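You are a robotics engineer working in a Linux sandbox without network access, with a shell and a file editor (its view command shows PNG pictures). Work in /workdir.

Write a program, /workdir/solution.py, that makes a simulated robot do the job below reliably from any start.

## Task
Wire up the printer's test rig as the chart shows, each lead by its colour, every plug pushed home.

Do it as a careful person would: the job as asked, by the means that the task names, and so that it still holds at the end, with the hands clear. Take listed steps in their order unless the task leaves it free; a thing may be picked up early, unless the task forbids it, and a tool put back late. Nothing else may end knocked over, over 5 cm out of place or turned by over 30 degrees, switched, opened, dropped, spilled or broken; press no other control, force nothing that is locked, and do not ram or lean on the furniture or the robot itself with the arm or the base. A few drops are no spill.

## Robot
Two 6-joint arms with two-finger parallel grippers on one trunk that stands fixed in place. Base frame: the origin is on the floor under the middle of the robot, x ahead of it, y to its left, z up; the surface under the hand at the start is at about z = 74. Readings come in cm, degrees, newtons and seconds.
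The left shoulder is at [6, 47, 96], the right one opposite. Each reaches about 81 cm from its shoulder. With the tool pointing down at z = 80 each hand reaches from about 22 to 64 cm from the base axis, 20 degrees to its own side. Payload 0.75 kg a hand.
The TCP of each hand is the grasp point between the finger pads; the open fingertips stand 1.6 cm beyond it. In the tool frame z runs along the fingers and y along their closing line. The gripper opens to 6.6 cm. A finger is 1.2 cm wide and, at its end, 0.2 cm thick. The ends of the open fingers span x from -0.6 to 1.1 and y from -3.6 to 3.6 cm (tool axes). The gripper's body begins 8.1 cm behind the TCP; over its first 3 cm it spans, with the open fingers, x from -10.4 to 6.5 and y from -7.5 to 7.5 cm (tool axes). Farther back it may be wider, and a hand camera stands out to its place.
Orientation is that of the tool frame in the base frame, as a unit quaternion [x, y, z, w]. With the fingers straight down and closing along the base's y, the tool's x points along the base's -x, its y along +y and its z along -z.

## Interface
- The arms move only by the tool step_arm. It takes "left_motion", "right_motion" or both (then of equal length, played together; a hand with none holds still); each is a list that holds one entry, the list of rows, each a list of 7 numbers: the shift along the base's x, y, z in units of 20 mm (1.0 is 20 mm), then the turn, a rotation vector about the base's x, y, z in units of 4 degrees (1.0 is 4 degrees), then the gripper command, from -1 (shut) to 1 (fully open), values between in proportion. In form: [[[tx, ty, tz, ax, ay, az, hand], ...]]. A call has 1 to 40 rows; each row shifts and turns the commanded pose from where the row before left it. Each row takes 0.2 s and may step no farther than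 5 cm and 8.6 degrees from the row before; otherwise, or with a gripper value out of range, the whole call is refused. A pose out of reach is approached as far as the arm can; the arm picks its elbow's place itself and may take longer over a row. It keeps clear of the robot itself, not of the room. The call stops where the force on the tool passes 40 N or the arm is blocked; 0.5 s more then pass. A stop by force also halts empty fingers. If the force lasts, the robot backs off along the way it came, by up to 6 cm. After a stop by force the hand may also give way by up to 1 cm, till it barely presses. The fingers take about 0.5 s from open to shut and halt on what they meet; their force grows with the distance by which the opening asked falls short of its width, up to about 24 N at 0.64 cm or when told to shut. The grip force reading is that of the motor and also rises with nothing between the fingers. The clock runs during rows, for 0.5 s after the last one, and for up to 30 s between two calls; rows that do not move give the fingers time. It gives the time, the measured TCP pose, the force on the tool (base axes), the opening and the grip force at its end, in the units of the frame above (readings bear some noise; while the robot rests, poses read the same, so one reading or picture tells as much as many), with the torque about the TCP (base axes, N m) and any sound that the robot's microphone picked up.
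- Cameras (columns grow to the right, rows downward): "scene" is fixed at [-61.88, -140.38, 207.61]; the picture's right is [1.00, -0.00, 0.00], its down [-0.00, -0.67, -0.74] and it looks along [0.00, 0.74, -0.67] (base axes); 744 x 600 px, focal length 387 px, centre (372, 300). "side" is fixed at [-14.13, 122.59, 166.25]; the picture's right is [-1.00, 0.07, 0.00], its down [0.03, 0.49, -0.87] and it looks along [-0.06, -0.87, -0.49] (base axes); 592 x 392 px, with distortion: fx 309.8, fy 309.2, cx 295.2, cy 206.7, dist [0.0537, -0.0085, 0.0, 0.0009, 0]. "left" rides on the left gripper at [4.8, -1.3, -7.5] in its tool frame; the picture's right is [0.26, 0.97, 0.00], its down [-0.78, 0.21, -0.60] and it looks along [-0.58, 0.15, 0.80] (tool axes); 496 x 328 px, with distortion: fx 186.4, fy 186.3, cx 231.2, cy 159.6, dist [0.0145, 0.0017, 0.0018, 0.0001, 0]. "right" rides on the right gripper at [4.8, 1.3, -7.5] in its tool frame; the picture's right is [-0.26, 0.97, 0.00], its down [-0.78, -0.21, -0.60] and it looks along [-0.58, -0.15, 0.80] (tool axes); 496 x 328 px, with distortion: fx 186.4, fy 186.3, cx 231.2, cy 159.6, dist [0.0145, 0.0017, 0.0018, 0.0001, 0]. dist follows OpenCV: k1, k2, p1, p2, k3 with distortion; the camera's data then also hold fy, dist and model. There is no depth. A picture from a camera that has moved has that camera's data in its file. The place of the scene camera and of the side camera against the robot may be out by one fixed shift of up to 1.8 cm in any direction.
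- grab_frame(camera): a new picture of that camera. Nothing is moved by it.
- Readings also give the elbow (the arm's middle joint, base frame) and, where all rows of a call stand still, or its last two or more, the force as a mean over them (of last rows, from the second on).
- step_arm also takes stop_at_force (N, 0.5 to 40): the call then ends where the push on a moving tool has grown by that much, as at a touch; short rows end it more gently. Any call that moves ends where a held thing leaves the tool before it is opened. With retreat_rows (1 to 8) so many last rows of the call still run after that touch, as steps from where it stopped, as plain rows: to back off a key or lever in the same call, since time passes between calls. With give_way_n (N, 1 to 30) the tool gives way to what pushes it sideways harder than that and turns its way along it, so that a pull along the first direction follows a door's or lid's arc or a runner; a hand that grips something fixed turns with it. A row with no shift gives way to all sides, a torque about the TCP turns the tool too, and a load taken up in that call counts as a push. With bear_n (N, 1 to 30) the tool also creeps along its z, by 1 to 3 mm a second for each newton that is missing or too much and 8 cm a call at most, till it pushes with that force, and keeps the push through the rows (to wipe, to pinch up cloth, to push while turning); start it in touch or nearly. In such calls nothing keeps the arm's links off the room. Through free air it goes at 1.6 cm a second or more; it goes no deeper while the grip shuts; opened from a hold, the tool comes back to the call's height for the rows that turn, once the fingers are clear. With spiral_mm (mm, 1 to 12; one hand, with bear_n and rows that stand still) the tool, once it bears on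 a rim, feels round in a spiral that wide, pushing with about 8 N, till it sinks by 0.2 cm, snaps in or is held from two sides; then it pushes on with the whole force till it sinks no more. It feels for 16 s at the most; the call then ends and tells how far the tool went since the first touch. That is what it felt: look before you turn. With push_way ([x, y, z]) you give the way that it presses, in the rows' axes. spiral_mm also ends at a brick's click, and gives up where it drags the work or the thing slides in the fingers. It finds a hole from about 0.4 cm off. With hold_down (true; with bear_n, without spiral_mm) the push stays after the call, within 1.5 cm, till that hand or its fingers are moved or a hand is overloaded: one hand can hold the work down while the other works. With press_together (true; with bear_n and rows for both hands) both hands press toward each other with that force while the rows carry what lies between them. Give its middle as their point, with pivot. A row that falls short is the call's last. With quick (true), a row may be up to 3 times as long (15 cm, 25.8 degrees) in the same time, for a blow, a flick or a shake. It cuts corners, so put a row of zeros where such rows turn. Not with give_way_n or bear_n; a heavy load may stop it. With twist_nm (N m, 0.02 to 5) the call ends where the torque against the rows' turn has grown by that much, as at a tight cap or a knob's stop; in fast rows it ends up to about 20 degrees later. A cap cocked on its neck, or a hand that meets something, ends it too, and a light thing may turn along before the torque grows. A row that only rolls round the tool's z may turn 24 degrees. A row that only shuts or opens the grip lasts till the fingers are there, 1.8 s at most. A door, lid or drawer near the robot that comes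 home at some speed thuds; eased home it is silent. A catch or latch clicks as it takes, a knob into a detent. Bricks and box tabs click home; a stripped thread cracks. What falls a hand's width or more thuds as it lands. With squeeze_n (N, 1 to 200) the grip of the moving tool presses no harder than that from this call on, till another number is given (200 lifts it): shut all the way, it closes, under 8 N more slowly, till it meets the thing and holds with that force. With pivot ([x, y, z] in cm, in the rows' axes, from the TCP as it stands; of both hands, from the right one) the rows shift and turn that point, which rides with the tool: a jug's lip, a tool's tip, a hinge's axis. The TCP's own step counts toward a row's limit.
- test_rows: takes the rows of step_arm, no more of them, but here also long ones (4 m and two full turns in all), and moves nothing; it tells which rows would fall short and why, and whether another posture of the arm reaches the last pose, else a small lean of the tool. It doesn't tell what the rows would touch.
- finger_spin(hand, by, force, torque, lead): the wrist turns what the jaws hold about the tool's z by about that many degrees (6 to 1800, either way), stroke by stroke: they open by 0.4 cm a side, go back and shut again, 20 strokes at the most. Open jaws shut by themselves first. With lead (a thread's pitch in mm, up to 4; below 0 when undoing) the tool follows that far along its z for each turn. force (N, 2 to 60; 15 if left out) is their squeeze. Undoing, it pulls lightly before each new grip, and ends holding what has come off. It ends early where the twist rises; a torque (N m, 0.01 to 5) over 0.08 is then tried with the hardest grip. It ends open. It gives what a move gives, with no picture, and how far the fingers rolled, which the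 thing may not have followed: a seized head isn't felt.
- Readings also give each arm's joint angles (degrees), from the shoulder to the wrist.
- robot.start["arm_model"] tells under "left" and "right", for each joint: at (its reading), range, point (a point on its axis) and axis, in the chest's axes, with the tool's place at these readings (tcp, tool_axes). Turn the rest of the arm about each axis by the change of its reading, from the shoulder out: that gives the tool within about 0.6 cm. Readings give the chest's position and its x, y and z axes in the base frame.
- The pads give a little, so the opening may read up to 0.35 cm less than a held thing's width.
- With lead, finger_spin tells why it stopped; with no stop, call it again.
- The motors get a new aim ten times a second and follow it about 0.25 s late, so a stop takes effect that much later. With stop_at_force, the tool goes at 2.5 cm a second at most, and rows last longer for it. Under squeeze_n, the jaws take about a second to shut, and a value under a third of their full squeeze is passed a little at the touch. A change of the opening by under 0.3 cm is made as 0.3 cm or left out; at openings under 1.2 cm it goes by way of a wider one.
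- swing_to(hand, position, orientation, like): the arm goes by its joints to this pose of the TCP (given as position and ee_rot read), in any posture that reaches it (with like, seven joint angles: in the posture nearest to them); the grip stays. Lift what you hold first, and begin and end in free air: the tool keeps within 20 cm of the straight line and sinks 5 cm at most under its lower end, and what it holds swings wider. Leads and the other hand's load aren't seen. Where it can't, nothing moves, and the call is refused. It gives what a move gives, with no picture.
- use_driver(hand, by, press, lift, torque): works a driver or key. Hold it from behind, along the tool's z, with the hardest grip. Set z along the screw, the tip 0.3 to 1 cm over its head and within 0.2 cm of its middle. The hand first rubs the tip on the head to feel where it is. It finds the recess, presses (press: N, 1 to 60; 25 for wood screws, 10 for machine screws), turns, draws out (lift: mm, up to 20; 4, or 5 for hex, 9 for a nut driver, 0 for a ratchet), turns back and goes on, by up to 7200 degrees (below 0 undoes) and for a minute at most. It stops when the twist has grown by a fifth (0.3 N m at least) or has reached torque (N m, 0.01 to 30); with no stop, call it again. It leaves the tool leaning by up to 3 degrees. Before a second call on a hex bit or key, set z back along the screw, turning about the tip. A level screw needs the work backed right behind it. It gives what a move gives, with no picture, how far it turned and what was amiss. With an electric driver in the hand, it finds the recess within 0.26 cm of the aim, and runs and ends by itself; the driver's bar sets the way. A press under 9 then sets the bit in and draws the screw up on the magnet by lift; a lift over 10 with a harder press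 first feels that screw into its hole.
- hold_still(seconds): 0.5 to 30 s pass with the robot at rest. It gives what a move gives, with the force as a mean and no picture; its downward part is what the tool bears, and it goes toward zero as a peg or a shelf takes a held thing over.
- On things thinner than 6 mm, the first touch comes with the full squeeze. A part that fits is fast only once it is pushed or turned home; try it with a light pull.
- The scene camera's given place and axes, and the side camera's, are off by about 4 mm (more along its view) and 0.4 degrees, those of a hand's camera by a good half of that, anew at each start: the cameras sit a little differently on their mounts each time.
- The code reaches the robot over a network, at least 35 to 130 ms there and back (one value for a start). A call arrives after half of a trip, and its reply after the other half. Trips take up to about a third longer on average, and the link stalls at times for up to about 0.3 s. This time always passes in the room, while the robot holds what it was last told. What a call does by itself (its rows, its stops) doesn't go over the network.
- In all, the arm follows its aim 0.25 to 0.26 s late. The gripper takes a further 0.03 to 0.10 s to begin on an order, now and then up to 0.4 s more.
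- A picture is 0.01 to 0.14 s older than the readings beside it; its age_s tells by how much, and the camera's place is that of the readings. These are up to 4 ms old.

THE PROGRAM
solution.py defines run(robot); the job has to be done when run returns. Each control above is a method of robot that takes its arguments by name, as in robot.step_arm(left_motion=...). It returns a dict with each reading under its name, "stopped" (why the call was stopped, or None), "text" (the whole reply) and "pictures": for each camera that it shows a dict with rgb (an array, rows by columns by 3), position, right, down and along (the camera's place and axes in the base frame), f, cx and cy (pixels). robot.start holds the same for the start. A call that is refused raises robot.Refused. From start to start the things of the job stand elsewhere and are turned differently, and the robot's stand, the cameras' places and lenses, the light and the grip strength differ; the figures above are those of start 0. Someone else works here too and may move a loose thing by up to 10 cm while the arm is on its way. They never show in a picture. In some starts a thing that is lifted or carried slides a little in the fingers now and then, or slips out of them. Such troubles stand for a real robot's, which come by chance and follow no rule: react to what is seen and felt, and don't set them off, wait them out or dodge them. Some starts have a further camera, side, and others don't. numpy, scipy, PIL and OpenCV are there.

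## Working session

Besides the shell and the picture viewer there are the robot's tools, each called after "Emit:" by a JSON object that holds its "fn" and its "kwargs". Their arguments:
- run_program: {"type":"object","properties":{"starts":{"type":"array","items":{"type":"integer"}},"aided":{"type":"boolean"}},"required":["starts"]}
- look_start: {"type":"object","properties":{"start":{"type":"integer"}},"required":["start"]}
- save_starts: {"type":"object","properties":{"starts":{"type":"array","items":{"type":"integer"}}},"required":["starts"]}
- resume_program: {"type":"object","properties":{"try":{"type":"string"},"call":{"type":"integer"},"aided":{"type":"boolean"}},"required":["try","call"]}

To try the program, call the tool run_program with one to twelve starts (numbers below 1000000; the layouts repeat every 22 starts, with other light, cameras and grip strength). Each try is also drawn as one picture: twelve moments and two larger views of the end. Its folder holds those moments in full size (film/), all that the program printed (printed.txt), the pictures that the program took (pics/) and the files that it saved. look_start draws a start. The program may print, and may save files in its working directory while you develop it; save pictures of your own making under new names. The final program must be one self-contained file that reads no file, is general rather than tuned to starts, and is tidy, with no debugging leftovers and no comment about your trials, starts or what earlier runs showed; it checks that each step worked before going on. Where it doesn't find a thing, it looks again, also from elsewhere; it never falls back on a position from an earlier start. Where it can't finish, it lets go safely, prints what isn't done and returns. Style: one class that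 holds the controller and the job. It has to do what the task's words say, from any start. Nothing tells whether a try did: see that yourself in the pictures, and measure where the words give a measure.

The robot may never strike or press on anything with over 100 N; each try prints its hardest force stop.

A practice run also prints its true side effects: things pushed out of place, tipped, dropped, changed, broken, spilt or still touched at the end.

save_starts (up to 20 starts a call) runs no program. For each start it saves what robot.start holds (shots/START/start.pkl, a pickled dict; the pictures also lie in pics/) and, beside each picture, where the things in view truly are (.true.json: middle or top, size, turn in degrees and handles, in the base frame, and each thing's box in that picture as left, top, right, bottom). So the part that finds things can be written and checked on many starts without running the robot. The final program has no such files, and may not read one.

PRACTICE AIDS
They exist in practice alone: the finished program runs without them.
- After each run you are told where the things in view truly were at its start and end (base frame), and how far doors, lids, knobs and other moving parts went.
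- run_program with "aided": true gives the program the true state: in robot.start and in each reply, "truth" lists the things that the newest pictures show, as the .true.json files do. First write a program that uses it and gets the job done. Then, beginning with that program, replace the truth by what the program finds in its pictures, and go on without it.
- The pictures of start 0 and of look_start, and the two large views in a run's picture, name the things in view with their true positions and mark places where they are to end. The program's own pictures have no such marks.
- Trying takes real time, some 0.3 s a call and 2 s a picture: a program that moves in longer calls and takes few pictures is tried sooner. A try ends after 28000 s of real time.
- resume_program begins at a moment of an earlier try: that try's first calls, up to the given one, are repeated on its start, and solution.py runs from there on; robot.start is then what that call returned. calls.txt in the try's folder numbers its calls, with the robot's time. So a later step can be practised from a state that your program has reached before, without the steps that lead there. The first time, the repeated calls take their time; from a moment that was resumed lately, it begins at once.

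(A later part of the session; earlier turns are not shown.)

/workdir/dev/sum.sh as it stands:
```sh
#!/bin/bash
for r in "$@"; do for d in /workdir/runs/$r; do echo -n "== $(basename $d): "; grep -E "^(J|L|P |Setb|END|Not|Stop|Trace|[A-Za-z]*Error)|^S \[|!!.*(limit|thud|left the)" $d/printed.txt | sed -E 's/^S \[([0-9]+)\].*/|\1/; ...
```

```bash
cd /workdir && dev/sum.sh '015_*'
```

```text
== 015_start0: |9 gre(-13,-15,-32)>EMOTOR r25 LEFT ✗ a move was stopped |17 bla(-5,8,31)>POWER l25 IN13 |27 blu(-3,29,12)>X aside l25 lay(-6,21,-14) |35 bla(-5,14,18)>24VSUPPLY l25 IN13 |45 blu(-7,21,-14)>X l20 IN13 |55 blu(-4,30,55)>XMOTOR l25 len5 h0.47 w0.28 drag(-6,34,46) |63 blu(-5,31,50)>XMOTOR l25 len7 h0.24 w0.24 drag(-8,32,46) |71 blu(-8,30,52)>XMOTOR l25 len7 h0.28 w0.28 drag(-11,31,46) |79 blu(-10,28,50)>XMOTOR l25 len8 h0.56 w0.28 drag(-8,25,28) |87 blu(-9,26,37)>XMOTOR l25 IN17 |97 gre(-9,-16,-17)>EMOTOR r20 IN17 |107 yel(-10,-2,50)>FANPORT aside r25 lay(-12,1,46) |115 yel(-7,-4,53)>FAN aside r25 lay(-6,-12,23) |123 gre(-7,-8,30)>E r40 skew-0.3 miss9 miss25 miss29 miss9 miss9 miss9 miss9 ✗ green plug does not go into E. lay(-11,8,46) |145 gre(-11,8,70)>E l30 IN13 |155 red(-6,-28,9)>HEAT r25 IN17 |165 red(-6,-29,-52)>HEATER r25 IN13 |175 yel(-2,-0,40)>FAN r25 len8 h0.77 w0.2 drag(-6,1,41) ✗ a lead is caught. UNSEATED {'E'} |183 lost 1 yel(-2,-3,17)>FAN r25 len7 h1.29 w0.08 drag(-6,-1,21) |191 yel(-5,-3,13)>FAN r25 len6 h0.61 w0.32 drag(-10,-1,18) |199 yel(-9,-1,27)>FAN r20 len7 h0.60 w0.32 drag(-8,-4,12) |207 yel(-8,-3,22)>FAN r20 len7 h0.58 w0.32 drag(-6,-12,-7) |215 gre(-6,-8,21)>E r25 len3 h0.38 w0.56 drag(-8,-3,29) |223 gre(-8,-2,41)>E r25 len4 h0.38 w0.32 drag(-6,1,32) |231 gre(-8,2,58)>E r25 len3 h0.49 w0.32 drag(-6,7,46) |239 gre(-7,7,63)>E r25 len3 h1.32 w0.32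 drag(-6,1,37) |247 gre(-7,2,58)>E r40 h0.29 ✗ fingers came down on something. |255 gre(-7,2,59)>E r40 h0.28 ✗ fingers came down on something. |263 yel(-6,0,29)>FAN r35 skew0.3 h0.14 miss9 IN21 |275 yel(-13,-2,68)>FANPORT r25 IN17 |285 gre(-11,-5,77)>E r40 LEFT ✗ a move was stopped |293 gre(-11,-5,83)>E r40 h0.14 IN17 |303 END seated 10 failures {'E MOTOR': 1, 'E': 4, 'FAN': 1} t 1282.9 
== 015_start1: |9 gre(-11,-13,-33)>EMOTOR r25 IN13 |19 yel(-7,0,-5)>FAN aside r15 lay(-8,-21,-41) |27 gre(-6,-8,19)>E r20 IN13 |37 red(-7,-26,11)>HEAT r15 IN17 |47 red(-6,-28,-52)>HEATER r20 IN17 |57 yel(-6,4,36)>FANPORT r25 IN13 |67 yel(-9,-19,-35)>FAN r15 IN21 |77 bla(-5,13,16)>POWER l25 IN13 |87 blu(-11,25,30)>X aside l35 lay(-10,22,14) |95 bla(-7,17,21)>24VSUPPLY l25 ✗ fingers came down on something. |103 bla(-7,18,28)>24VSUPPLY l25 IN17 |113 blu(-9,22,16)>X l35 IN13 |123 blu(-13,29,62)>XMOTOR l25 IN13 |133 END seated 10 failures {'24 V SUPPLY': 1} t 598.6 
== 015_start10: |9 red(-3,-20,-1)>HEAT r25 IN13 |19 lost 1 gre(-9,-5,13)>E aside r25 len5 h0.45 w0.21 drag(-8,-11,-5) |27 gre(-8,-7,19)>E aside r25 len7 h0.59 w0.21 drag(-12,-4,27) |35 gre(-6,-7,8)>EMOTOR aside r25 h0.57 drag(-6,-10,-1) |43 red(-3,-25,-35)>HEATER r25 IN13 |53 bla(-10,10,-30)>POWER l25 len2 h1.17 w0.21 drag(-10,7,-29) |61 bla(-10,8,-35)>POWER l25 len2 h1.29 w0.21 drag(-6,8,-23) |69 bla(-7,8,-29)>POWER l25 len2 h1.29 w0.17 drag(-6,11,-14) |77 bla(-7,11,-15)>POWER l25 h0.21 IN13 |87 bla(-5,17,-28)>24VSUPPLY l25 miss21 IN21 |99 blu(-16,20,-27)>X l25 h0.08 IN17 |109 blu(-13,25,47)>XMOTOR l25 IN17 |119 gre(-7,-8,16)>EMOTOR r25 h0.40 drag(-6,-11,1) |127 gre(-7,-10,6)>EMOTOR r25 IN13 |137 yel(-8,-3,-17)>FAN aside r20 lay(-10,-9,-27) |145 gre(-11,-4,61)>E r25 IN13 |155 yel(-7,-7,-20)>FAN r20 miss21 miss25 miss29 miss9 IN17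 |173 yel(-11,-2,70)>FANPORT r25 h0.14 IN17 |183 END seated 10 failures {} t 817.2 
== 015_start11: |9 red(-11,-21,18)>HEAT r25 lay(-17,0,46) |17 red(-9,-25,-27)>HEATER r25 IN17 |27 red(-17,0,77)>HEAT l25 IN13 |37 bla(-9,14,35)>POWER l25 IN13 |49 bla(-12,18,33)>24VSUPPLY l20 h0.15 IN17 |59 blu(-3,15,15)>X l25 IN13 |69 blu(-3,20,51)>XMOTOR l30 IN13 |79 yel(-10,-2,30)>FAN r25 len2 h0.30 w0.25 drag(-11,-5,16) |87 yel(-11,-5,18)>FAN r25 ✗ fingers came down on something. |95 yel(-11,-5,18)>FAN r35 IN13 |105 yel(-10,-1,63)>FANPORT r30 IN17 |115 gre(-2,-16,-13)>EMOTOR r25 IN13 |125 gre(-6,-5,65)>E r25 len2 h0.61 w0.29 drag(-10,-3,46) ✗ a lead is caught. |133 gre(-10,-4,86)>E r40 lay(-12,1,46) |141 gre(-13,-1,91)>E l15 IN13 |151 END seated 10 failures {'FAN': 1, 'E': 1} t 641.4 
== 015_start14: |9 gre(-11,-14,-7)>EMOTOR r25 IN13 |19 yel(-6,0,-7)>FAN aside l25 lay(-17,-18,-46) |27 gre(-8,-7,34)>E l25 IN17 |37 red(-4,-25,-7)>HEAT r25 lay(-17,-4,46) |45 red(-5,-30,-27)>HEATER r25 IN17 |55 red(-17,-4,75)>HEAT l25 IN13 |65 yel(-15,-12,-54)>FAN l20 len3 h0.93 w0.23 drag(-8,-12,-28) |73 yel(-8,-11,-33)>FAN r25 skew0.3 IN13 |83 lost 2 yel(-13,-1,82)>FANPORT l25 IN17 |93 lost 1 blu(-8,19,29)>X l25 IN17 |103 lost 1 blu(-10,23,48)>XMOTOR l25 IN17 |113 lost 1 bla(-11,-4,-10)>24VSUPPLY l20 len3 h2.16 w0.24 drag(-11,-1,-3) |121 bla(-11,-1,-2)>24VSUPPLY l20 IN17 |133 bla(-12,-0,-61)>POWER l20 IN21 |143 END seated 10 failures {} t 664.7 
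== 015_start15: |9 gre(-9,-7,-27)>E l25 IN17 |19 red(-4,-19,-12)>HEAT aside r25 lay(-17,0,46) |27 gre(-10,-12,-42)>EMOTOR r25 IN17 |39 red(-5,-24,-11)>HEATER r25 IN21 |49 red(-14,-6,66)>HEAT r25 len2 h0.06 ✗ fingers missed the red plug. |57 red(-14,-6,65)>HEAT r30 h0.06 lay(-17,-0,46) |65 red(-17,-3,85)>HEAT r25 lay(-12,-3,46) UNSEATED {'E'} |73 gre(-2,-2,-2)>E l25 h0.37 miss21 IN17 |85 red(-13,-5,66)>HEAT r30 lay(-8,3,45) |93 red(-8,3,59)>HEAT l30 IN17 |103 yel(-13,3,-23)>FAN l25 lay(-11,-15,-40) |111 yel(-4,6,8)>FANPORT l25 lay(-17,9,40) |119 yel(-17,9,43)>FANPORT r40 skew0.3 IN13 |133 yel(-9,-18,-32)>FAN r25 IN21 |143 blu(-8,24,21)>X l25 ✗ fingers came down on something. |151 blu(-8,24,21)>X l25 IN13 |161 blu(-9,28,57)>XMOTOR l25 IN21 |171 bla(-18,3,80)>24VSUPPLY l25 miss21 IN13 |183 bla(-14,-3,169)>POWER l20 len2 skew0.3 h1.33 w0.28 drag(-14,1,46) ✗ a lead is caught. UNSEATED {'X'} |191 blu(1,18,0)>X l25 len8 w0.25 drag(-6,10,-28) UNSEATED {'X MOTOR'} |199 blu(-1,5,1)>X l40 h0.28 IN21(silent) |207 blu(-6,14,7)>XMOTOR l25 len2 h0.80 w0.38 drag(-8,17,14) |215 blu(-8,18,33)>XMOTOR l25 len4 h0.86 w0.26 drag(-11,19,33) |223 blu(-11,19,37)>XMOTOR l25 IN21 |233 bla(-11,-6,-138)>POWER ✗ black plug is not where it was seen. |240 bla(-11,-6,-139)>POWER ✗ black plug is not where it was seen. |247 bla(-11,-6,-139)>POWER ✗ black plug is not where it was seen. |254 bla(-11,-6,-139)>POWER ✗ black plug is not where it was seen. |261 bla(-11,-6,-139)>POWER ✗ black plug is not where it was seen. |268 bla(-11,-6,-139)>POWER ✗ black plug is not where it was seen. |275 bla(-11,-6,-139)>POWER ✗ black plug is not where it was seen. |282 bla(-11,-6,-138)>POWER ✗ black plug is not where it was seen. |289 bla(-11,-6,-138)>POWER ✗ black plug is not where it was seen. |296 bla(-11,-6,-139)>POWER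 ✗ black plug is not where it was seen. |303 bla(-11,-6,-139)>POWER ✗ black plug is not where it was seen. |310 bla(-11,-6,-139)>POWER ✗ black plug is not where it was seen. |317 bla(-11,-6,-139)>POWER ✗ black plug is not where it was seen. |324 bla(-11,-6,-139)>POWER ✗ black plug is not where it was seen. |331 bla(-11,-6,-139)>POWER ✗ black plug is not where it was seen. |338 bla(-11,-6,-139)>POWER ✗ black plug is not where it was seen. |345 bla(-11,-6,-139)>POWER ✗ black plug is not where it was seen. |352 bla(-11,-6,-139)>POWER ✗ black plug is not where it was seen. |359 bla(-11,-6,-139)>POWER ✗ black plug is not where it was seen. |366 bla(-11,-6,-139)>POWER ✗ black plug is not where it was seen. |373 bla(-11,-6,-139)>POWER ✗ black plug is not where it was seen. |380 bla(-11,-6,-138)>POWER ✗ black plug is not where it was seen. |387 bla(-11,-6,-139)>POWER ✗ black plug is not where it was seen. |394 bla(-11,-6,-139)>POWER ✗ black plug is not where it was seen. |401 bla(-11,-6,-139)>POWER l20 len4 skew0.3 h1.18 w0.5 drag(-8,-1,-46) UNSEATED {'FAN', 'FAN PORT'} |409 yel(-5,-27,-46)>FAN r25 miss25 miss29 miss29 IN17 |427 lost 1 yel(-4,-9,-20)>FANPORT r30 skew0.3 IN13 |437 bla(-10,-3,-97)>POWER l25 h0.49 w1.08 drag(-6,0,-46) |445 bla(-8,-2,-85)>POWER l30 w1.08 ROLL ✗ black plug lies on its side. lay(-6,4,-44) |453 bla(-7,3,-29)>POWER l30 w1.86 drag(-11,3,-19) |461 bla(-10,3,-38)>POWER l30 w1.76 drag(-6,3,-11) UNSEATED {'E MOTOR'} |469 gre(-2,-16,-1)>EMOTOR r25 h0.18 IN21(silent) |477 bla(-6,3,-26)>POWER l40 w1.84 drag(-6,8,-1) |485 bla(-6,7,13)>POWER l25 len4 h0.93 w0.17 drag(-6,3,-2) |493 bla(-6,3,-7)>POWER l30 ✗ black plug does not sit right in the fingers. lay(-8,6,5) |505 bla(-8,6,4)>POWER l20 miss25 IN29(silent) END seated 10 failures {'HEAT': 1, 'X': 1, 'POWER': 27}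 t 1886.9 
== 015_start18: |9 red(-3,-26,8)>HEAT r25 IN17 |21 red(-4,-28,-46)>HEATER r25 IN13 |31 yel(-6,-1,21)>FAN r25 IN21 |41 yel(-11,1,74)>FANPORT r25 len5 h0.17 w0.25 drag(-6,-2,42) |49 yel(-8,-2,61)>FANPORT r25 IN13 |59 gre(-4,-14,8)>E r35 h0.06 IN13 |69 gre(-2,-19,11)>EMOTOR r25 IN13 |79 bla(-2,6,39)>POWER aside l25 skew-0.3 lay(-6,0,21) |87 blu(-3,21,14)>X l25 IN17 |97 blu(-4,25,35)>XMOTOR l25 IN17 |107 bla(-5,10,24)>24VSUPPLY l25 IN17 |117 bla(-5,3,-53)>POWER l25 len5 h1.70 w0.22 drag(-6,0,-46) |125 bla(-7,5,-61)>POWER l25 len2 h1.11 w0.31 drag(-10,2,-46) |133 bla(-12,2,-70)>POWER l25 IN13 |143 blu(-1,5,3)>X l25 h0.34 IN21(silent) |158 END seated 10 failures {} t 659.4 
== 015_start19: |9 gre(-8,-11,8)>EMOTOR r25 w1.09 ROLL |17 gre(-9,-15,-10)>EMOTOR r25 IN13 |27 yel(-9,-1,-25)>FAN aside r25 skew0.3 lay(-11,-11,-39) |35 gre(-4,-5,15)>E r40 IN17 |45 red(-9,-19,-44)>HEAT aside r25 lay(-12,-18,-36) |53 yel(-9,-7,-38)>FAN r25 len2 h0.62 w0.17 drag(-10,-10,-32) |61 red(-12,-18,-53)>HEAT r25 IN13 |71 red(-12,-23,-56)>HEATER r25 IN21 |81 yel(-9,-9,-43)>FAN r25 len4 h1.24 w0.21 drag(-10,-12,-34) |89 yel(-10,-12,-38)>FAN r25 ✗ fingers came down on something. |97 yel(-10,-12,-38)>FAN r35 len2 h0.93 w0.21 drag(-6,-10,-21) |105 yel(-7,-10,-28)>FAN r20 IN17 |115 yel(-11,3,61)>FANPORT r25 IN13 |125 blu(-6,20,-37)>X l20 IN13 |135 blu(-2,23,22)>XMOTOR l25 IN13 |145 bla(-12,-3,-27)>24VSUPPLY l25 len3 h0.25 w0.21 drag(-11,-1,-19) |153 bla(-11,-1,-22)>24VSUPPLY l25 len2 h1.22 w0.21 drag(-11,2,-10) |161 bla(-11,1,-10)>24VSUPPLY l25 IN13 |171 bla(-15,1,-77)>POWER l25 len2 h0.60 w0.15 drag(-11,3,-46) |179 bla(-11,2,-63)>POWER l25 len2 h1.18 w0.19 drag(-8,1,-42) |187 bla(-8,1,-59)>POWER l25 len2 h1.18 w0.17 drag(-6,-2,-43) |195 lost 1 |213 bla(-7,-2,-69)>POWER l25 len2 h0.96 w0.15 drag(-8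,1,-46) |221 bla(-8,1,-62)>POWER l25 len2 h1.18 ✗ fingers came down on something. |229 bla(-8,1,-62)>POWER l30 len2 h1.28 w0.19 drag(-12,0,-46) |237 bla(-13,1,-74)>POWER l30 len2 h0.86 w0.19 drag(-12,-2,-46) |245 bla(-14,-1,-82)>POWER l30 IN13 |255 END seated 10 failures {'FAN': 1, 'POWER': 1} t 983.5 
== 015_start4: |9 yel(-3,-4,1)>FAN r30 skew0.3 IN17 |19 yel(-6,-6,54)>FANPORT r30 IN13 |29 gre(-5,-15,17)>E r25 lay(-16,-1,46) |37 gre(-2,-19,21)>EMOTOR r25 IN13 |47 gre(-6,-7,36)>E r30 len2 w0.1 drag(-8,-4,32) |55 gre(-8,-5,63)>E r30 lay(-12,3,46) |63 gre(-12,-0,90)>E l25 w1.71 drag(-12,3,46) |71 gre(-13,0,91)>E l25 IN21(silent) UNSEATED {'E'} |81 gre(-2,-4,33)>E l40 skew-0.3 IN13 |91 blu(-4,22,31)>X l25 IN17 |101 blu(-7,26,33)>XMOTOR l25 miss21 IN25 |113 bla(-6,14,2)>24VSUPPLY l25 IN17 |123 bla(-6,9,-39)>POWER l20 IN17 |133 red(-15,-20,-14)>HEAT r25 len2 h0.30 w0.13 drag(-16,-17,-4) |141 red(-16,-17,-3)>HEAT l40 skew-0.3 IN13 |153 red(-14,-22,-63)>HEATER r25 IN13 |163 END seated 10 failures {} t 743.0 
== 015_start6: |9 gre(-3,-4,18)>EMOTOR r30 IN17 |19 gre(-4,1,28)>E r40 IN13 |31 red(-12,-21,-39)>HEAT r25 IN21 |41 red(-15,-25,-67)>HEATER r25 IN13 |51 yel(-11,2,-28)>FAN l25 lay(-17,-7,-46) |59 yel(-17,-7,-57)>FAN r25 h0.11 IN13 |69 yel(-17,1,71)>FANPORT r25 IN17 |79 bla(-12,12,7)>24VSUPPLY l25 IN17 |89 bla(-15,3,-79)>POWER l25 IN25(silent) |101 blu(-16,20,-25)>X l20 h0.09 IN17 |111 blu(-13,26,52)>XMOTOR l25 miss21 IN25(silent) |123 bla(-1,9,-1)>POWER l25 h0.43 IN9 |139 END seated 10 failures {} t 631.2 
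== 015_start8: |9 gre(-8,-12,-6)>EMOTOR r25 IN17 |19 yel(-4,1,37)>FAN aside r30 lay(-6,-11,-7) |27 gre(-6,-6,23)>E r40 IN17 |37 red(-7,-21,16)>HEAT r25 IN17 |47 red(-5,-25,-41)>HEATER r25 IN13 |57 yel(-6,-11,-22)>FAN r25 LEFT ✗ a move was stopped |65 yel(-6,-11,-23)>FAN r30 miss21 miss25 IN21 |79 yel(-10,-3,70)>FANPORT r25 miss21 STOP40 STOP40 STOP40 lay(-12,-1,46) STOP43 STOP43 |89 yel(-2,-9,2)>FANPORT r30 h0.22 ✗ fingers came down on something. |97 yel(-2,-8,-0)>FANPORT r15 h0.15 miss21 IN17 |107 blu(-10,22,-23)>X l15 IN13 |117 blu(-7,26,48)>XMOTOR l25 IN17 |127 bla(-15,10,10)>24VSUPPLY l25 IN17 |137 bla(-10,2,-63)>POWER l25 IN17 |151 END seated 10 failures {'FAN': 1, 'FAN PORT': 3} t 694.6 
== 015_start9: |9 gre(-16,-11,-6)>EMOTOR r25 IN13 |19 yel(-8,-3,-3)>FAN aside r30 skew0.3 lay(-17,-16,-45) |27 gre(-10,-5,43)>E l25 skew-0.3 IN13 |37 red(-7,-20,16)>HEAT r25 lay(-17,-2,46) |45 red(-6,-24,-16)>HEATER r25 IN17 |55 red(-17,-2,73)>HEAT l25 IN13 |65 bla(-9,14,-2)>POWER l25 IN13 |75 blu(-10,28,40)>XMOTOR aside l25 lay(-12,31,40) |83 bla(-7,20,20)>24VSUPPLY l20 IN13 |93 blu(-6,24,38)>X l25 IN9 |103 blu(-13,30,63)>XMOTOR l25 IN21 |113 yel(-15,-12,-53)>FAN l25 len3 h1.17 w0.2 drag(-11,-13,-35) |121 yel(-11,-13,-34)>FAN r25 IN17 |131 yel(-9,-0,55)>FANPORT r30 IN9 |141 END seated 10 failures {} t 623.1 
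```

```bash
cd /workdir && cat dev/job.sh; dev/job.sh 015_start8 79 | cut -c1-220 | head -70
```

```text
#!/bin/bash
# job.sh run idx : print the log of the job after survey idx
awk -v n="[$2]" '/^S \[/{on=($2==n)} on' /workdir/runs/$1/printed.txt | sed 's/  */ /g; s/FNone //' | cut -c1-170
S [79] call 272 t 341 blu(-8,27,-23)84 blu(-10,22,-23)84 bla(-15,10,10)87 bla(-15,5,11)89 yel(-10,-3,70)84
J yel(-10,-3,70)>FANPORT
 [80] hover r rig 0.85 133 [ 0.01 -0. 0. -0.05 -0.01 0.12]
 fit yellow 0.96 55 tw [-0.11 0.32 -0.01 -5.49 6.07 -6.36] at [-10.09 -2.48 0.59] ypr [64. 6.8 3.1]
 fit yellow 1.00 57 tw [ 0. 0.01 0.02 -4.97 2.96 -0.12] at [-10.09 -2.5 0.61] ypr [63. 8.9 -0.5]
P r25
 pick_up err [0.23 0.17 0.39] [ 0.4 -0.4 0.1] f [0.5, 2.3, 2.6] g 2.97 
 [81] pick_up r rig 0.94 109 [-0.01 0.01 -0.01 0.02 0.06 -0.05]
 fit yellow 1.00 71 tw [ 0.01 -0.01 0.03 0.05 0.26 -0.05] at [-10.08 -2.51 0.64] ypr [63. 9. -0.3]
 settle err [0.09 0.02 0.09] [ 0.1 -0.1 0.1] f [0.4, 0.1, 3.5] g 2.36 
 settle err [-0.12 0.08 0.03] [-0. -0.2 0. ] f [2.2, 1.3, 2.8] g 2.36 
 gap 0.0 1.48
 carry err [-0.14 0.15 -0.09] [-0.1 0.2 0.1] f [4.0, 3.9, -4.3] g 1.48 
 carry err [ 0.03 -0.02 -0.15] [-0.2 0.1 0.3] f [9.4, 9.8, -4.1] g 1.48 
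 carry err [-0.01 -0.1 0.03] [ 0. -0.4 -0.5] f [-0.6, -2.0, 3.2] g 1.48 
 plug_in err [-0.17 0.12 0.1 ] [ 0. 0.1 -0.3] f [-8.5, -8.4, 1.5] g 1.48 tip [-1.87 0.11 0.09]
 [82] check_held r rig 0.91 61 [-0.03 0. 0.02 0.02 0.03 0.04]
 fit yellow 0.98 54 tw [-0.07 0.01 -0.02 -0.31 -2.7 -0.18] at [-4.48 -8.36 3.5 ] ypr [-0.5 -2.6 -0.2]
 plug_in err [0.08 0.03 0.06] [ 0.1 0.2 -0.1] f [-10.0, -9.3, 2.0] g 1.48 tip [-1.03 0.02 0.05]
 [83] check_held r rig 0.93 60 [ 0.02 -0.01 0.01 -0.02 0.01 0.02]
 fit yellow 0.98 54 tw [-0.08 0.01 -0.01 -0.29 -2.64 -0.68] at [-3.52 -8.49 3.47] ypr [-0.6 0.3 0.1]
 plug_in err [-0.08 0.08 -0.01] [ 0.1 -0.1 0.2] f [-9.9, -8.7, 2.5] g 1.48 tip [-0.73 0.09 -0.01]
 plug_in err [-0.01 0.01 0.02] [ 0. -0.1 0.2] f [-9.6, -9.8, 1.8] g 1.48 tip [-0.31 0.02 0.03]
 push_home F1 err [-0.12 0.01 -0.07] [-0.4 0.4 -0.1] f [-10.6, -8.3, 2.9] g 1.48 tip [ 0.22 0. -0.09]
 push_home F5 err [-0.13 0.02 -0.12] [-0.3 0.5 0.3] f [-18.4, -10.2, -1.0] g 1.48 tip [ 0.39 0.02 -0.09]
 push_home F9 err [-0.02 0.05 -0.2 ] [-0.1 0.3 0.1] f [-20.1, -8.9, -2.4] g 1.48 tip [ 0.66 0.04 -0.09]
 push_home F13 err [-0.11 0.09 -0.27] [-0.4 0.4 0.4] f [-27.2, -9.5, -1.4] g 1.48 tip [ 0.85 0.06 -0.1 ]
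 push_home F17 err [-0.26 0.16 -0.35] [-0.2 0.4 0.3] f [-25.3, -1.5, -7.1] g 1.48 tip [ 0.88 0.09 -0.11]
 !! ['stopped in row 3 (right hand): the arm was blocked; the commanded pose is now the measured one']
 push_home F21 err [-0.07 0.08 -0.31] [-0.1 0.2 0.3] f [-5.2, -7.4, -2.8] g 1.48 tip [ 1.1 -0.06 -0.02]
 push_home F1.0 err [ 0.01 -0. -0.02] [-0.1 0.1 -0. ] f [5.0, 5.2, 0.7] g 1.48 tip [ 1.11 -0.06 -0.04]
P miss21
 !! ['stopped in row 5 (right hand): the force on the tool passed its limit at 40 N (the readings are from after the stop); the commanded pose is now the measured one']
 plug_in F0.0 err [ 3.35 -0.11 0.07] [ 1.2 -1.8 0.2] f [-5.5, -7.0, -2.6] g 1.5 tip [ 0.99 -0.07 0.17]
 !! ['stopped in row 4 (right hand): the force on the tool passed its limit at 40 N (the readings are from after the stop); the commanded pose is now the measured one']
 plug_in err [ 2.57 -0.16 0.1 ] [ 1.9 -2.6 0.5] f [-4.1, -5.3, -4.1] g 1.5 tip [ 0.93 -0.09 0.24]
Setback: a move was stopped (stopped in row 4 (right hand): the force on the tool passed its limit at 40 N (the readings are from after the stop); the commanded pose is n
L lay(-12,-1,46)
 !! ['stopped in row 3 (right hand): the force on the tool passed its limit at 43 N (the readings are from after the stop); the commanded pose is now the measured one']
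 carry err [ 1.91 0.22 -1.96] [ 0. -0.2 0.3] f [-23.3, -18.1, 9.1] g 1.5 
 gap 2.4 2.39
 let_go F0.0 err [ 0.68 -0.29 -0.87] [-0. -0.4 0.3] f [4.8, 6.0, -4.6] g 2.39 
 let_go F0.0 err [ 1.27 -0.57 -0.69] [ 0. -0.8 -0.3] f [7.4, 7.3, -2.5] g 6.54 
Setback: a move was stopped (stopped in row 3 (right hand): the force on the tool passed its limit at 43 N (the readings are from after the stop); the commanded pose is n
```

```bash
cd /workdir/dev && cat t_tl.py t_map.py show.py lib.py t_close.py; python3 t_tl.py '015_start15'
```

```text
# timeline of plugs near sockets
from lib import *
for r in runs(sys.argv[1]):
    L=load(r); O=SEARCH_ORIGIN-L[-1]['error'][:3]; O=np.array([48.15 if O[0]<50.6 else 53.15,round((O[1]-2)/5)*5+2,74]); H={}
    for i,l in enumerate(L):
        for t in l['truth'] or []:
            p=np.array(t['centre'])-O
            if 'plug' in t['name'] and p[0]>-1.75 and abs(p[2]-3.4)<.4:
                s=min(SOCKETS,key=lambda s:abs(SOCKETS[s][0]-p[1])); k=f"{p[0]:.2f}/{p[1]-SOCKETS[s][0]:.1f}/{t['yaw']+90:.0f}/{t['tilt']}"
                if not H.get(s) or H[s][-1][1]!=k: H.setdefault(s,[]).append((i,k))
    print(r,'; '.join(s+' '+' '.join(f"[{i}]{k}" for i,k in h) for s,h in H.items() if len(sys.argv)>2 or len(h)>1 or not h[0][1].endswith('/0/90')), '| n',len(H))
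from t_off import *
COL=dict(blue=(40,90,255),green=(0,170,0),red=(255,0,0),yellow=(240,200,0),black=(0,0,0)); ims=[]
for a in sys.argv[2:]:
    r,i=a.split(':'); w=offline(r,int(i)); im=np.full(MAP.shape,150,np.uint8); im[mapped(w.maps)]=235
    for c in ('black','blue','green','red','yellow'): im[w.maps[c]>0]=COL[c]
    for p in w.plugs: cv2.circle(im,np.int32((p.pose[:3,3]-MAP[0,0])[1::-1]/CELL),14,(255,0,255),1)
    ims.append(cv2.resize(im[:20:-1,-60:60:-1],None,fx=.75,fy=.75,interpolation=cv2.INTER_AREA))
mont(ims,int(sys.argv[1]),'/workdir/v/a.png',[a[4:] for a in sys.argv[2:]])
from lib import *
log=load(sys.argv[1]); cols,sc=int(sys.argv[2]),float(sys.argv[3]); idx=eval(sys.argv[4]); crop=list(map(int,sys.argv[5].split(','))) if len(sys.argv)>5 else None; ims=[]
for i in idx:
    l=log[i]; im=cv2.resize(l['pic']['rgb'],None,fx=sc,fy=sc,interpolation=cv2.INTER_CUBIC); P=[p for p in l['plugs'] if p[3]!='find_plugs']
    if P and sc>1:
        p=max(P,key=lambda p:p[2])
        for q in outline(l['pic'],inverse(l['tool']@l['camera'])@p[1],[BODY,SLEEVE,TIP[p[0]]],3)[1]: cv2.circle(im,np.int32((q+.5)*sc),0 if sc<2 else 1,(0,255,255),-1)
    im=im[::-1,::-1]
    if crop: im=im[int(crop[1]*sc):int(crop[3]*sc),int(crop[0]*sc):int(crop[2]*sc)]
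    ims.append(im)
mont(ims,cols,'/workdir/v/a.png',[f"{i} {log[i]['tag']}" for i in idx])
import glob,pickle,time,sys,warnings,json
for f in sorted(glob.glob('/workdir/src/[a-e]_*.py')): exec(compile(open(f).read(),f,'exec'))
from mont import mont
np.set_printoptions(precision=2,suppress=True,linewidth=190)
def load(run): return pickle.load(open(f'/workdir/runs/{run}/log.pkl','rb'))
def shot(s): return pickle.load(open(f'/workdir/shots/{s}/start.pkl','rb'))
def tp(r,h): return pose(r[h+'_position'],Rotation.from_quat(r[h+'_ee_rot']).as_matrix())
def NOM(h): s=SIDES[h]; return pose([4.77,-1.28*s,-7.53],turn('ZXZ',(-90-15*s)*DEG,36.6*DEG,np.pi))
def gray(pic): return cv2.GaussianBlur(pic['rgb'].astype(np.float32).mean(2),(0,0),.7)
def dots(pic,px,sc=2,col=(0,255,255),im=None):
    if im is None: im=cv2.resize(pic['rgb'],None,fx=sc,fy=sc,interpolation=cv2.INTER_CUBIC)
    for q in px: cv2.circle(im,np.int32((q+.5)*sc),1,col,-1)
    return im
def views(sel=lambda r,k,l:True):
    import os
    CAL=pickle.load(open('/workdir/dev/cal.pkl','rb')); D=pickle.load(open('/workdir/dev/err.pkl','rb')); U=np.r_[1,1,1,DEG,DEG,DEG]
    for r in sorted({k[0] for k in CAL}):
        L=load(r); st=pickle.load(open(f'/workdir/runs/{r}/start.pkl','rb')); ch=pose(st['chest position'],np.transpose(st['chest axes']))
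        sd=np.r_[np.array([.5,.3,.3,1.6,1.1,2.2])*DEG,U*[.05,.05,.15,.15,.15,.15],.3,.2,.05]; ft=lambda R,J: np.c_[J,np.kron(np.eye(2),R[:3,:3]),np.eye(6)[:,:3]]*sd; co={}
        for h in SIDES:
            V=D[r,h]
            if len(V)<4: continue
            F=np.vstack([ft(v['R'],v['J']) for v in V]); K=F@F.T+np.kron(np.eye(len(V)),np.diag((U*[.03,.03,.03,.07,.1,.07])**2))
            for i,v in enumerate(V): K[6*i:6*i+6,6*i:6*i+6]+=v['P']*2
            co[h]=F.T@np.linalg.solve(K,np.concatenate([v['e'] for v in V]))
        for k,l in enumerate(L):
            h=l['cam']
            if h not in co or not sel(r,k,l): continue
            X,T,O=CAL[r,k]; R,J=forward(st['arm_model'][h],l['q']); R=moved(ch@R,-O); T=moved(R,ft(R,J)@co[h]); P=[]
            for t in l['truth']:
                if 'plug' in t['name']:
                    c=t['name'].split()[0]; F=pose(np.array(t['centre'])-O,turn('Z',(t['yaw']+90)*DEG))@pose((1.2-t['size'][2]/2,0,0)); P.append((c,F))
            yield SimpleNamespace(run=r,k=k,tag=l['tag'],hand=h,picture=l['pic'],rgb=cv2.GaussianBlur(l['pic']['rgb'].astype(np.float32),(0,0),.7),grey=gray(l['pic']),hidden=cover(l['pic'],inverse(X),fingers(l['gap']),4),gap=l['gap'],tool=T,to_camera=inverse(T@X),truth=P,camera=X)
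def plugcrop(v,c,F,half=36,sc=4,parts=None):
    p0=project(v.picture,apply(v.to_camera@F,[(-.3,0,0)]))[0].round().astype(int)-half
    im=cv2.warpAffine(v.picture['rgb'],np.float32([[sc,0,(-p0[0]+.5)*sc-.5],[0,sc,(-p0[1]+.5)*sc-.5]]),(2*half*sc,)*2,flags=cv2.INTER_CUBIC)
    for parts,col in (([BODY,SLEEVE,STUB,TIP[c]],(255,0,255)),([BODY,SLEEVE,STUB],(0,255,255))):
        for q in outline(v.picture,v.to_camera@F,parts)[1]: cv2.circle(im,np.int32((q-p0+.5)*sc),1,col,-1)
    return np.ascontiguousarray(im[::-1,::-1])
def mkview(l,grow=4):
    pic=l['pic']; rgb=cv2.GaussianBlur(pic['rgb'].astype(np.float32),(0,0),.7)
    return SimpleNamespace(picture=pic,rgb=rgb,grey=rgb.mean(2),gap=l['gap'],hidden=cover(pic,inverse(l['camera']),fingers(l['gap']),grow),tool=l['tool'],camera=l['camera'],to_camera=inverse(l['tool']@l['camera']),eye=(l['tool']@l['camera'])[:3,3])
U=np.r_[1,1,1,DEG,DEG,DEG]
def runs(pat):
    import os
    return [os.path.basename(d) for d in sorted(glob.glob('/workdir/runs/'+pat))]
from lib import *
ims=[];lab=[]
for r in runs('01[23]_*'):
    L=load(r); out=[]
    for i,l in enumerate(L):
        if l['tag']=='pick_up' and L[i-1]['tag']=='survey':
            v=mkview(l); M=colour_maps(v); at=apply(l['tool'],(0,0,1.6))
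            C=[p for c in CHART for p in find_plugs(v,c,M) if np.linalg.norm(p.pose[:2,3]-at[:2])<1.6]
            if not C: out.append(f"{i}:none"); ims.append(cv2.resize(l['pic']['rgb'][::-1,::-1][150:330,170:350],(216,216))); lab.append(f"{r[-2:]} {i} none"); continue
            p=max(C,key=lambda p:p.score); f=fit_plug(v,p.colour,p.pose,RESTING); g=fit_plug(v,p.colour,p.pose,TILTED)
            h=3*clutter([foreign(M,p.colour)],f.pose,(-1.2,1.4),(-1.4,1.4)); o=sum(clutter([M[p.colour]],f.pose,(-.8,.6),a) for a in((1.3,1.6),(-1.6,-1.3)))
            if h>0.02:
                out.append(f"{i}:{p.colour[:3]} {p.score:.2f} {f.share:.2f}/{g.share:.2f} h{h:.2f} o{o:.2f}")
                if not(r=='013_start2' and i>110 or r=='013_start0' and 75<i<100): ims.append(plugcrop(v,p.colour,f.pose,54,2)); lab.append(f"{r[-2:]} {i} h{h:.2f} o{o:.2f}")
    print(r,' | '.join(out).replace('np.float64',''))
mont(ims[:30],6,'/workdir/v/a.png',lab)
015_start15 E [14]-0.95/-0.0/0/88 [32]-0.95/-0.0/0/89 [60]-1.15/0.1/-6/86 [68]-1.25/-0.0/-2/92 [80]-0.95/-0.0/0/91 [98]-0.95/0.1/-4/91 [122]-0.95/0.1/-3/91 [138]-0.95/0.1/-2/91 [174]-0.95/-0.1/3/91 [210]-0.95/-0.1/4/91 [218]-0.95/-0.1/5/91 [404]-1.05/0.1/-4/94 [412]-1.05/0.1/-3/93 [440]-1.05/0.1/-6/94 [448]-1.05/0.1/-5/94; E MOTOR [34]-0.95/0.0/0/88 [60]-1.15/0.3/-16/87 [68]-1.15/0.3/-15/88 [78]-1.15/0.3/-15/89 [88]-1.15/0.3/-14/89 [136]-1.15/0.3/-14/90 [174]-1.15/0.3/-13/90 [210]-1.15/0.3/-12/90 [418]-1.15/0.3/-12/91 [472]-0.85/0.0/0/91; HEATER [44]-0.75/0.0/0/89 [98]-0.75/0.0/0/90 [136]-0.75/0.0/-1/90 [138]-0.75/0.0/0/90 [186]-0.75/0.0/-1/90; FAN PORT [128]-0.75/-0.1/2/89 [136]-0.75/0.0/1/89 [174]-0.75/0.1/-3/89 [178]-0.75/0.1/-3/90 [432]-0.75/0.0/2/88 [440]-0.75/0.0/2/89; FAN [138]-0.75/0.0/0/89 [174]-0.75/0.0/-1/90 [210]-0.75/0.0/-2/90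 [218]-0.75/0.0/-1/90 [422]-0.65/0.0/0/89 [430]-0.75/0.0/0/90; X [156]-0.95/0.0/0/89 [164]-0.95/0.0/0/90 [202]-0.85/0.0/0/90 [480]-0.95/0.0/-1/90 [508]-0.95/0.0/-1/91; X MOTOR [166]-0.85/0.0/0/89 [176]-0.85/0.0/0/90 [513]-0.95/0.0/0/90; 24 V SUPPLY [178]-0.85/0.0/2/90 [194]-0.95/-0.1/3/90 [210]-0.95/0.0/1/90 [404]-0.95/0.0/1/91 | n 9
```

```bash
cd /workdir && dev/job.sh 015_start10 155 | grep -E "push_home|^P|fit|!!" | cut -c1-150 | head -70
```

```text
 fit yellow 0.76 52 tw [-0.36 -0.2 0.14 4.41 -4.31 -0.25] at [-7.13 -7.61 0.74] ypr [-20.8 -2.5 5.3]
 fit yellow 0.90 69 tw [ -0.75 0.05 0.79 2.06 -11.44 1.16] at [-7.52 -7.36 1.39] ypr [-19.8 -10. 5.6]
 fit yellow 0.75 55 tw [-0.08 0.05 0.14 1.18 -2.96 0.33] at [-7.15 -7.6 0.78] ypr [-20.9 -2.8 5.2]
 fit yellow 0.90 70 tw [-0.52 0.33 0.89 -0.8 -6.42 1.14] at [-7.59 -7.32 1.53] ypr [-20.1 -6.8 4.5]
P r20
 fit yellow 0.97 73 tw [-0.07 0.08 0.32 1.07 -0.65 0.09] at [-7.66 -7.23 1.85] ypr [-20.1 -7. 5.7]
 fit yellow 0.89 47 tw [ 0.01 -0.05 0.13 0.02 -0.69 -0.98] at [ -4.17 -30.14 3.56] ypr [-1. -0.6 0.1]
 fit yellow 0.91 51 tw [-0.12 -0.02 0.26 0.14 0.33 -1.26] at [ -4.3 -30.12 3.68] ypr [-1.3 0.5 0.2]
 fit yellow 0.87 45 tw [ 0.01 -0.04 0.13 0.08 -0.58 -0.98] at [ -3.57 -29.91 3.48] ypr [-0. -0.1 0.2]
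 fit yellow 0.84 47 tw [-0.14 -0.01 0.28 0.04 1.09 -1.23] at [ -3.72 -29.88 3.63] ypr [-0.3 1.5 0.2]
 push_home F1 err [ 0.01 -0.03 -0.09] [-0.2 0.2 0. ] f [-7.2, -2.2, 2.7] g 1.47 tip [ 0.35 -0.03 -0.1 ]
 push_home F5 err [-0.03 -0.07 -0.16] [-0.2 0.4 0. ] f [-10.8, -0.4, 3.8] g 1.47 tip [ 0.62 -0.05 -0.11]
 push_home F9 err [-0.06 -0.12 -0.23] [-0.1 0.4 -0.1] f [-17.3, -2.4, 0.0] g 1.47 tip [ 0.85 -0.07 -0.11]
 push_home F13 err [-0.26 -0.16 -0.28] [-0.3 0.6 -0.2] f [-20.5, -2.1, -3.4] g 1.47 tip [ 0.87 -0.07 -0.1 ]
 push_home F17 err [-0.27 -0.22 -0.33] [-0.3 0.7 -0.2] f [-19.8, 0.1, -9.0] g 1.47 tip [ 0.89 -0.08 -0.08]
 push_home F21 err [-0.29 -0.3 -0.35] [-0.2 0.9 -0.3] f [-29.7, -2.0, -11.5] g 1.47 tip [ 0.88 -0.1 -0.09]
 push_home F1.0 err [ 0.02 0.03 -0.03] [ 0. -0. -0.1] f [-9.1, -1.1, 1.9] g 1.47 tip [ 0.9 -0.08 -0.12]
P miss21
 fit yellow 0.87 46 tw [ 0.02 -0.05 0.12 -0.05 -0.32 -0.94] at [ -4.15 -30.15 3.36] ypr [ 0.1 0.2 -0.1]
 fit yellow 0.83 44 tw [-0.14 -0.02 0.28 -0.36 1.99 -1.25] at [ -4.31 -30.12 3.51] ypr [-0.2 2.5 -0.4]
 fit yellow 0.92 49 tw [ 0.01 -0.05 0.12 0.03 -0.41 -0.86] at [ -3.6 -30. 3.38] ypr [ 0.3 0.3 -0.1]
 push_home F1 err [-0.05 -0.06 -0.09] [ 0.1 -0. 0. ] f [-8.2, -2.1, 2.7] g 1.47 tip [ 0.3 -0.05 -0.09]
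 push_home F5 err [-0.07 -0.11 -0.13] [0. 0.4 0. ] f [-10.7, -2.1, 2.0] g 1.47 tip [ 0.52 -0.07 -0.09]
 push_home F9 err [-0.03 -0.17 -0.19] [-0.1 0.2 0.2] f [-13.8, -1.5, 0.7] g 1.47 tip [ 0.78 -0.08 -0.08]
 push_home F13 err [-0.18 -0.21 -0.24] [ 0.1 0.6 -0.3] f [-21.8, -3.0, -0.2] g 1.47 tip [ 0.89 -0.09 -0.1 ]
 push_home F17 err [-0.25 -0.26 -0.29] [ 0. 0.8 -0.3] f [-24.4, -2.8, -4.4] g 1.47 tip [ 0.92 -0.08 -0.09]
 push_home F21 err [-0.28 -0.35 -0.32] [ 0. 0.9 -0.2] f [-23.1, -0.1, -9.0] g 1.47 tip [ 0.92 -0.1 -0.07]
 push_home F25 err [-0.25 -0.4 -0.31] [ 0. 0.8 -0.2] f [-28.9, -0.9, -7.9] g 1.47 tip [ 0.96 -0.12 -0.06]
 push_home F1.0 err [ 0.01 0.04 -0.04] [ 0. -0. -0.1] f [-1.9, 0.6, 3.4] g 1.47 tip [ 0.97 -0.08 -0.1 ]
P miss25
 fit yellow 0.89 48 tw [ 0.02 -0.05 0.12 -0.03 -0.31 -0.95] at [ -4.31 -29.97 3.49] ypr [-0.2 0.2 -0. ]
 fit yellow 0.89 47 tw [-0.13 -0.02 0.26 -0.77 1.87 -1.29] at [ -4.46 -29.94 3.63] ypr [-0.5 2.4 -0.8]
 fit yellow 0.92 49 tw [ 0.01 -0.05 0.12 0. -0.35 -0.88] at [ -3.63 -30.05 3.39] ypr [-0.1 0.2 0. ]
 push_home F1 err [-0.05 -0.03 -0.06] [-0.2 0. 0.1] f [-8.4, -1.9, 1.6] g 1.47 tip [ 0.3 -0.03 -0.06]
 push_home F5 err [-0.13 -0.11 -0.09] [-0.2 0.2 0. ] f [-12.0, -1.2, -0.3] g 1.47 tip [ 0.46 -0.09 -0.06]
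 push_home F9 err [ 0.01 -0.17 -0.18] [-0.4 -0.1 0.2] f [-14.0, -2.2, 1.4] g 1.47 tip [ 0.77 -0.09 -0.1 ]
 push_home F13 err [-0.17 -0.25 -0.22] [-0.1 0.4 0.1] f [-19.2, -1.2, 1.8] g 1.47 tip [ 0.89 -0.1 -0.09]
 push_home F17 err [-0.22 -0.31 -0.27] [-0.2 0.7 -0.1] f [-21.4, -0.9, 1.5] g 1.47 tip [ 0.96 -0.1 -0.09]
 push_home F21 err [-0.25 -0.36 -0.33] [-0.4 0.5 -0.5] f [-24.5, -0.3, -4.0] g 1.47 tip [ 1. -0.11 -0.08]
 push_home F25 err [-0.25 -0.4 -0.33] [-0.2 0.6 -0.3] f [-25.9, 1.1, -7.7] g 1.47 tip [ 1.03 -0.11 -0.06]
 push_home F29 err [-0.23 -0.41 -0.32] [-0.1 0.6 -0.1] f [-31.9, -0.7, -9.3] g 1.47 tip [ 1.06 -0.12 -0.05]
 push_home F1.0 err [ 0.01 0.04 -0.04] [-0. 0. -0.] f [-7.4, -0.7, 2.8] g 1.47 tip [ 1.07 -0.08 -0.09]
P miss29
 fit yellow 0.89 48 tw [ 0.02 -0.05 0.11 0.04 0.25 -0.85] at [ -4.16 -30.05 3.53] ypr [ 0.2 0.6 -0.1]
 fit yellow 0.85 45 tw [-0.15 -0.02 0.27 -0.68 2.59 -1.18] at [ -4.33 -30.02 3.69] ypr [-0.1 3. -0.8]
 fit yellow 0.91 48 tw [ 0.01 -0.05 0.11 -0.19 -0. -0.9 ] at [ -3.49 -29.96 3.66] ypr [ 0.2 -0.6 -0. ]
 push_home F1 err [-0.22 0.08 -0.02] [-0.1 0.5 -0. ] f [-10.9, -2.8, 2.9] g 1.47 tip [0.12 0.07 0.15]
 push_home F5 err [-0.27 0.11 -0.06] [0. 0.8 0.1] f [-15.5, -1.8, 3.3] g 1.47 tip [0.13 0.06 0.13]
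 push_home F9 err [-0.27 0.15 -0.1 ] [ 0.1 0.6 -0.1] f [-15.9, 0.1, 1.7] g 1.47 tip [0.15 0.05 0.14]
 push_home F1.0 err [-0.02 0.02 -0.03] [-0. 0.1 0.1] f [-4.5, -0.4, 1.9] g 1.47 tip [0.12 0.08 0.1 ]
P miss9
 fit yellow 0.85 46 tw [ 0.01 -0.05 0.11 0.1 -0.04 -0.87] at [ -4.2 -30.01 3.32] ypr [ 0.1 -0.1 0.3]
 fit yellow 0.85 45 tw [-0.14 -0.02 0.26 -0.53 2.02 -1.14] at [ -4.36 -29.98 3.46] ypr [-0.1 2. -0.3]
 fit yellow 0.91 48 tw [ 0.01 -0.05 0.12 -0.05 -0.13 -0.82] at [ -3.65 -30.17 3.24] ypr [ 0.2 0.1 -0.5]
 push_home F1 err [-0.09 0.02 0.05] [ 0.2 0.3 -0.1] f [-11.3, -4.0, 3.5] g 1.47 tip [ 0.26 0.02 -0.17]
 push_home F5 err [-0.25 0. 0.06] [-0.2 0.1 0.1] f [-20.3, -4.1, 9.2] g 1.47 tip [ 0.31 -0.01 -0.17]
 push_home F9 err [-0.28 -0.06 0.08] [-0.1 0.4 0.4] f [-25.7, -5.3, 9.2] g 1.47 tip [ 0.31 -0.05 -0.18]
 push_home F13 err [ 0.36 -0.12 0.12] [-0.1 -0.6 -0.2] f [-12.9, -0.3, 2.0] g 1.47 tip [ 0.98 -0.1 -0.11]
 !! ['heard: snap']
 push_home F17 err [ 0.21 -0.22 0.22] [ 0.1 -0.2 0.1] f [-23.3, -0.4, 3.9] g 1.47 tip [ 1.5 -0.12 -0.09]
 push_home F21 err [ 0.23 -0.31 0.28] [-0. -0.3 -0.2] f [-19.8, 0.6, 6.4] g 1.47 tip [ 1.53 -0.14 -0.1 ]
 push_home F1.0 err [-0.04 0.08 -0.04] [-0. 0.1 0. ] f [-7.9, -3.2, 7.3] g 1.47 tip [ 1.49 -0.06 -0.15]
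P IN17
```

```bash
cd /workdir/dev && python3 show.py 015_start10 2 1.5 "[158,159,165,167]"
```

```text
(no output)
```

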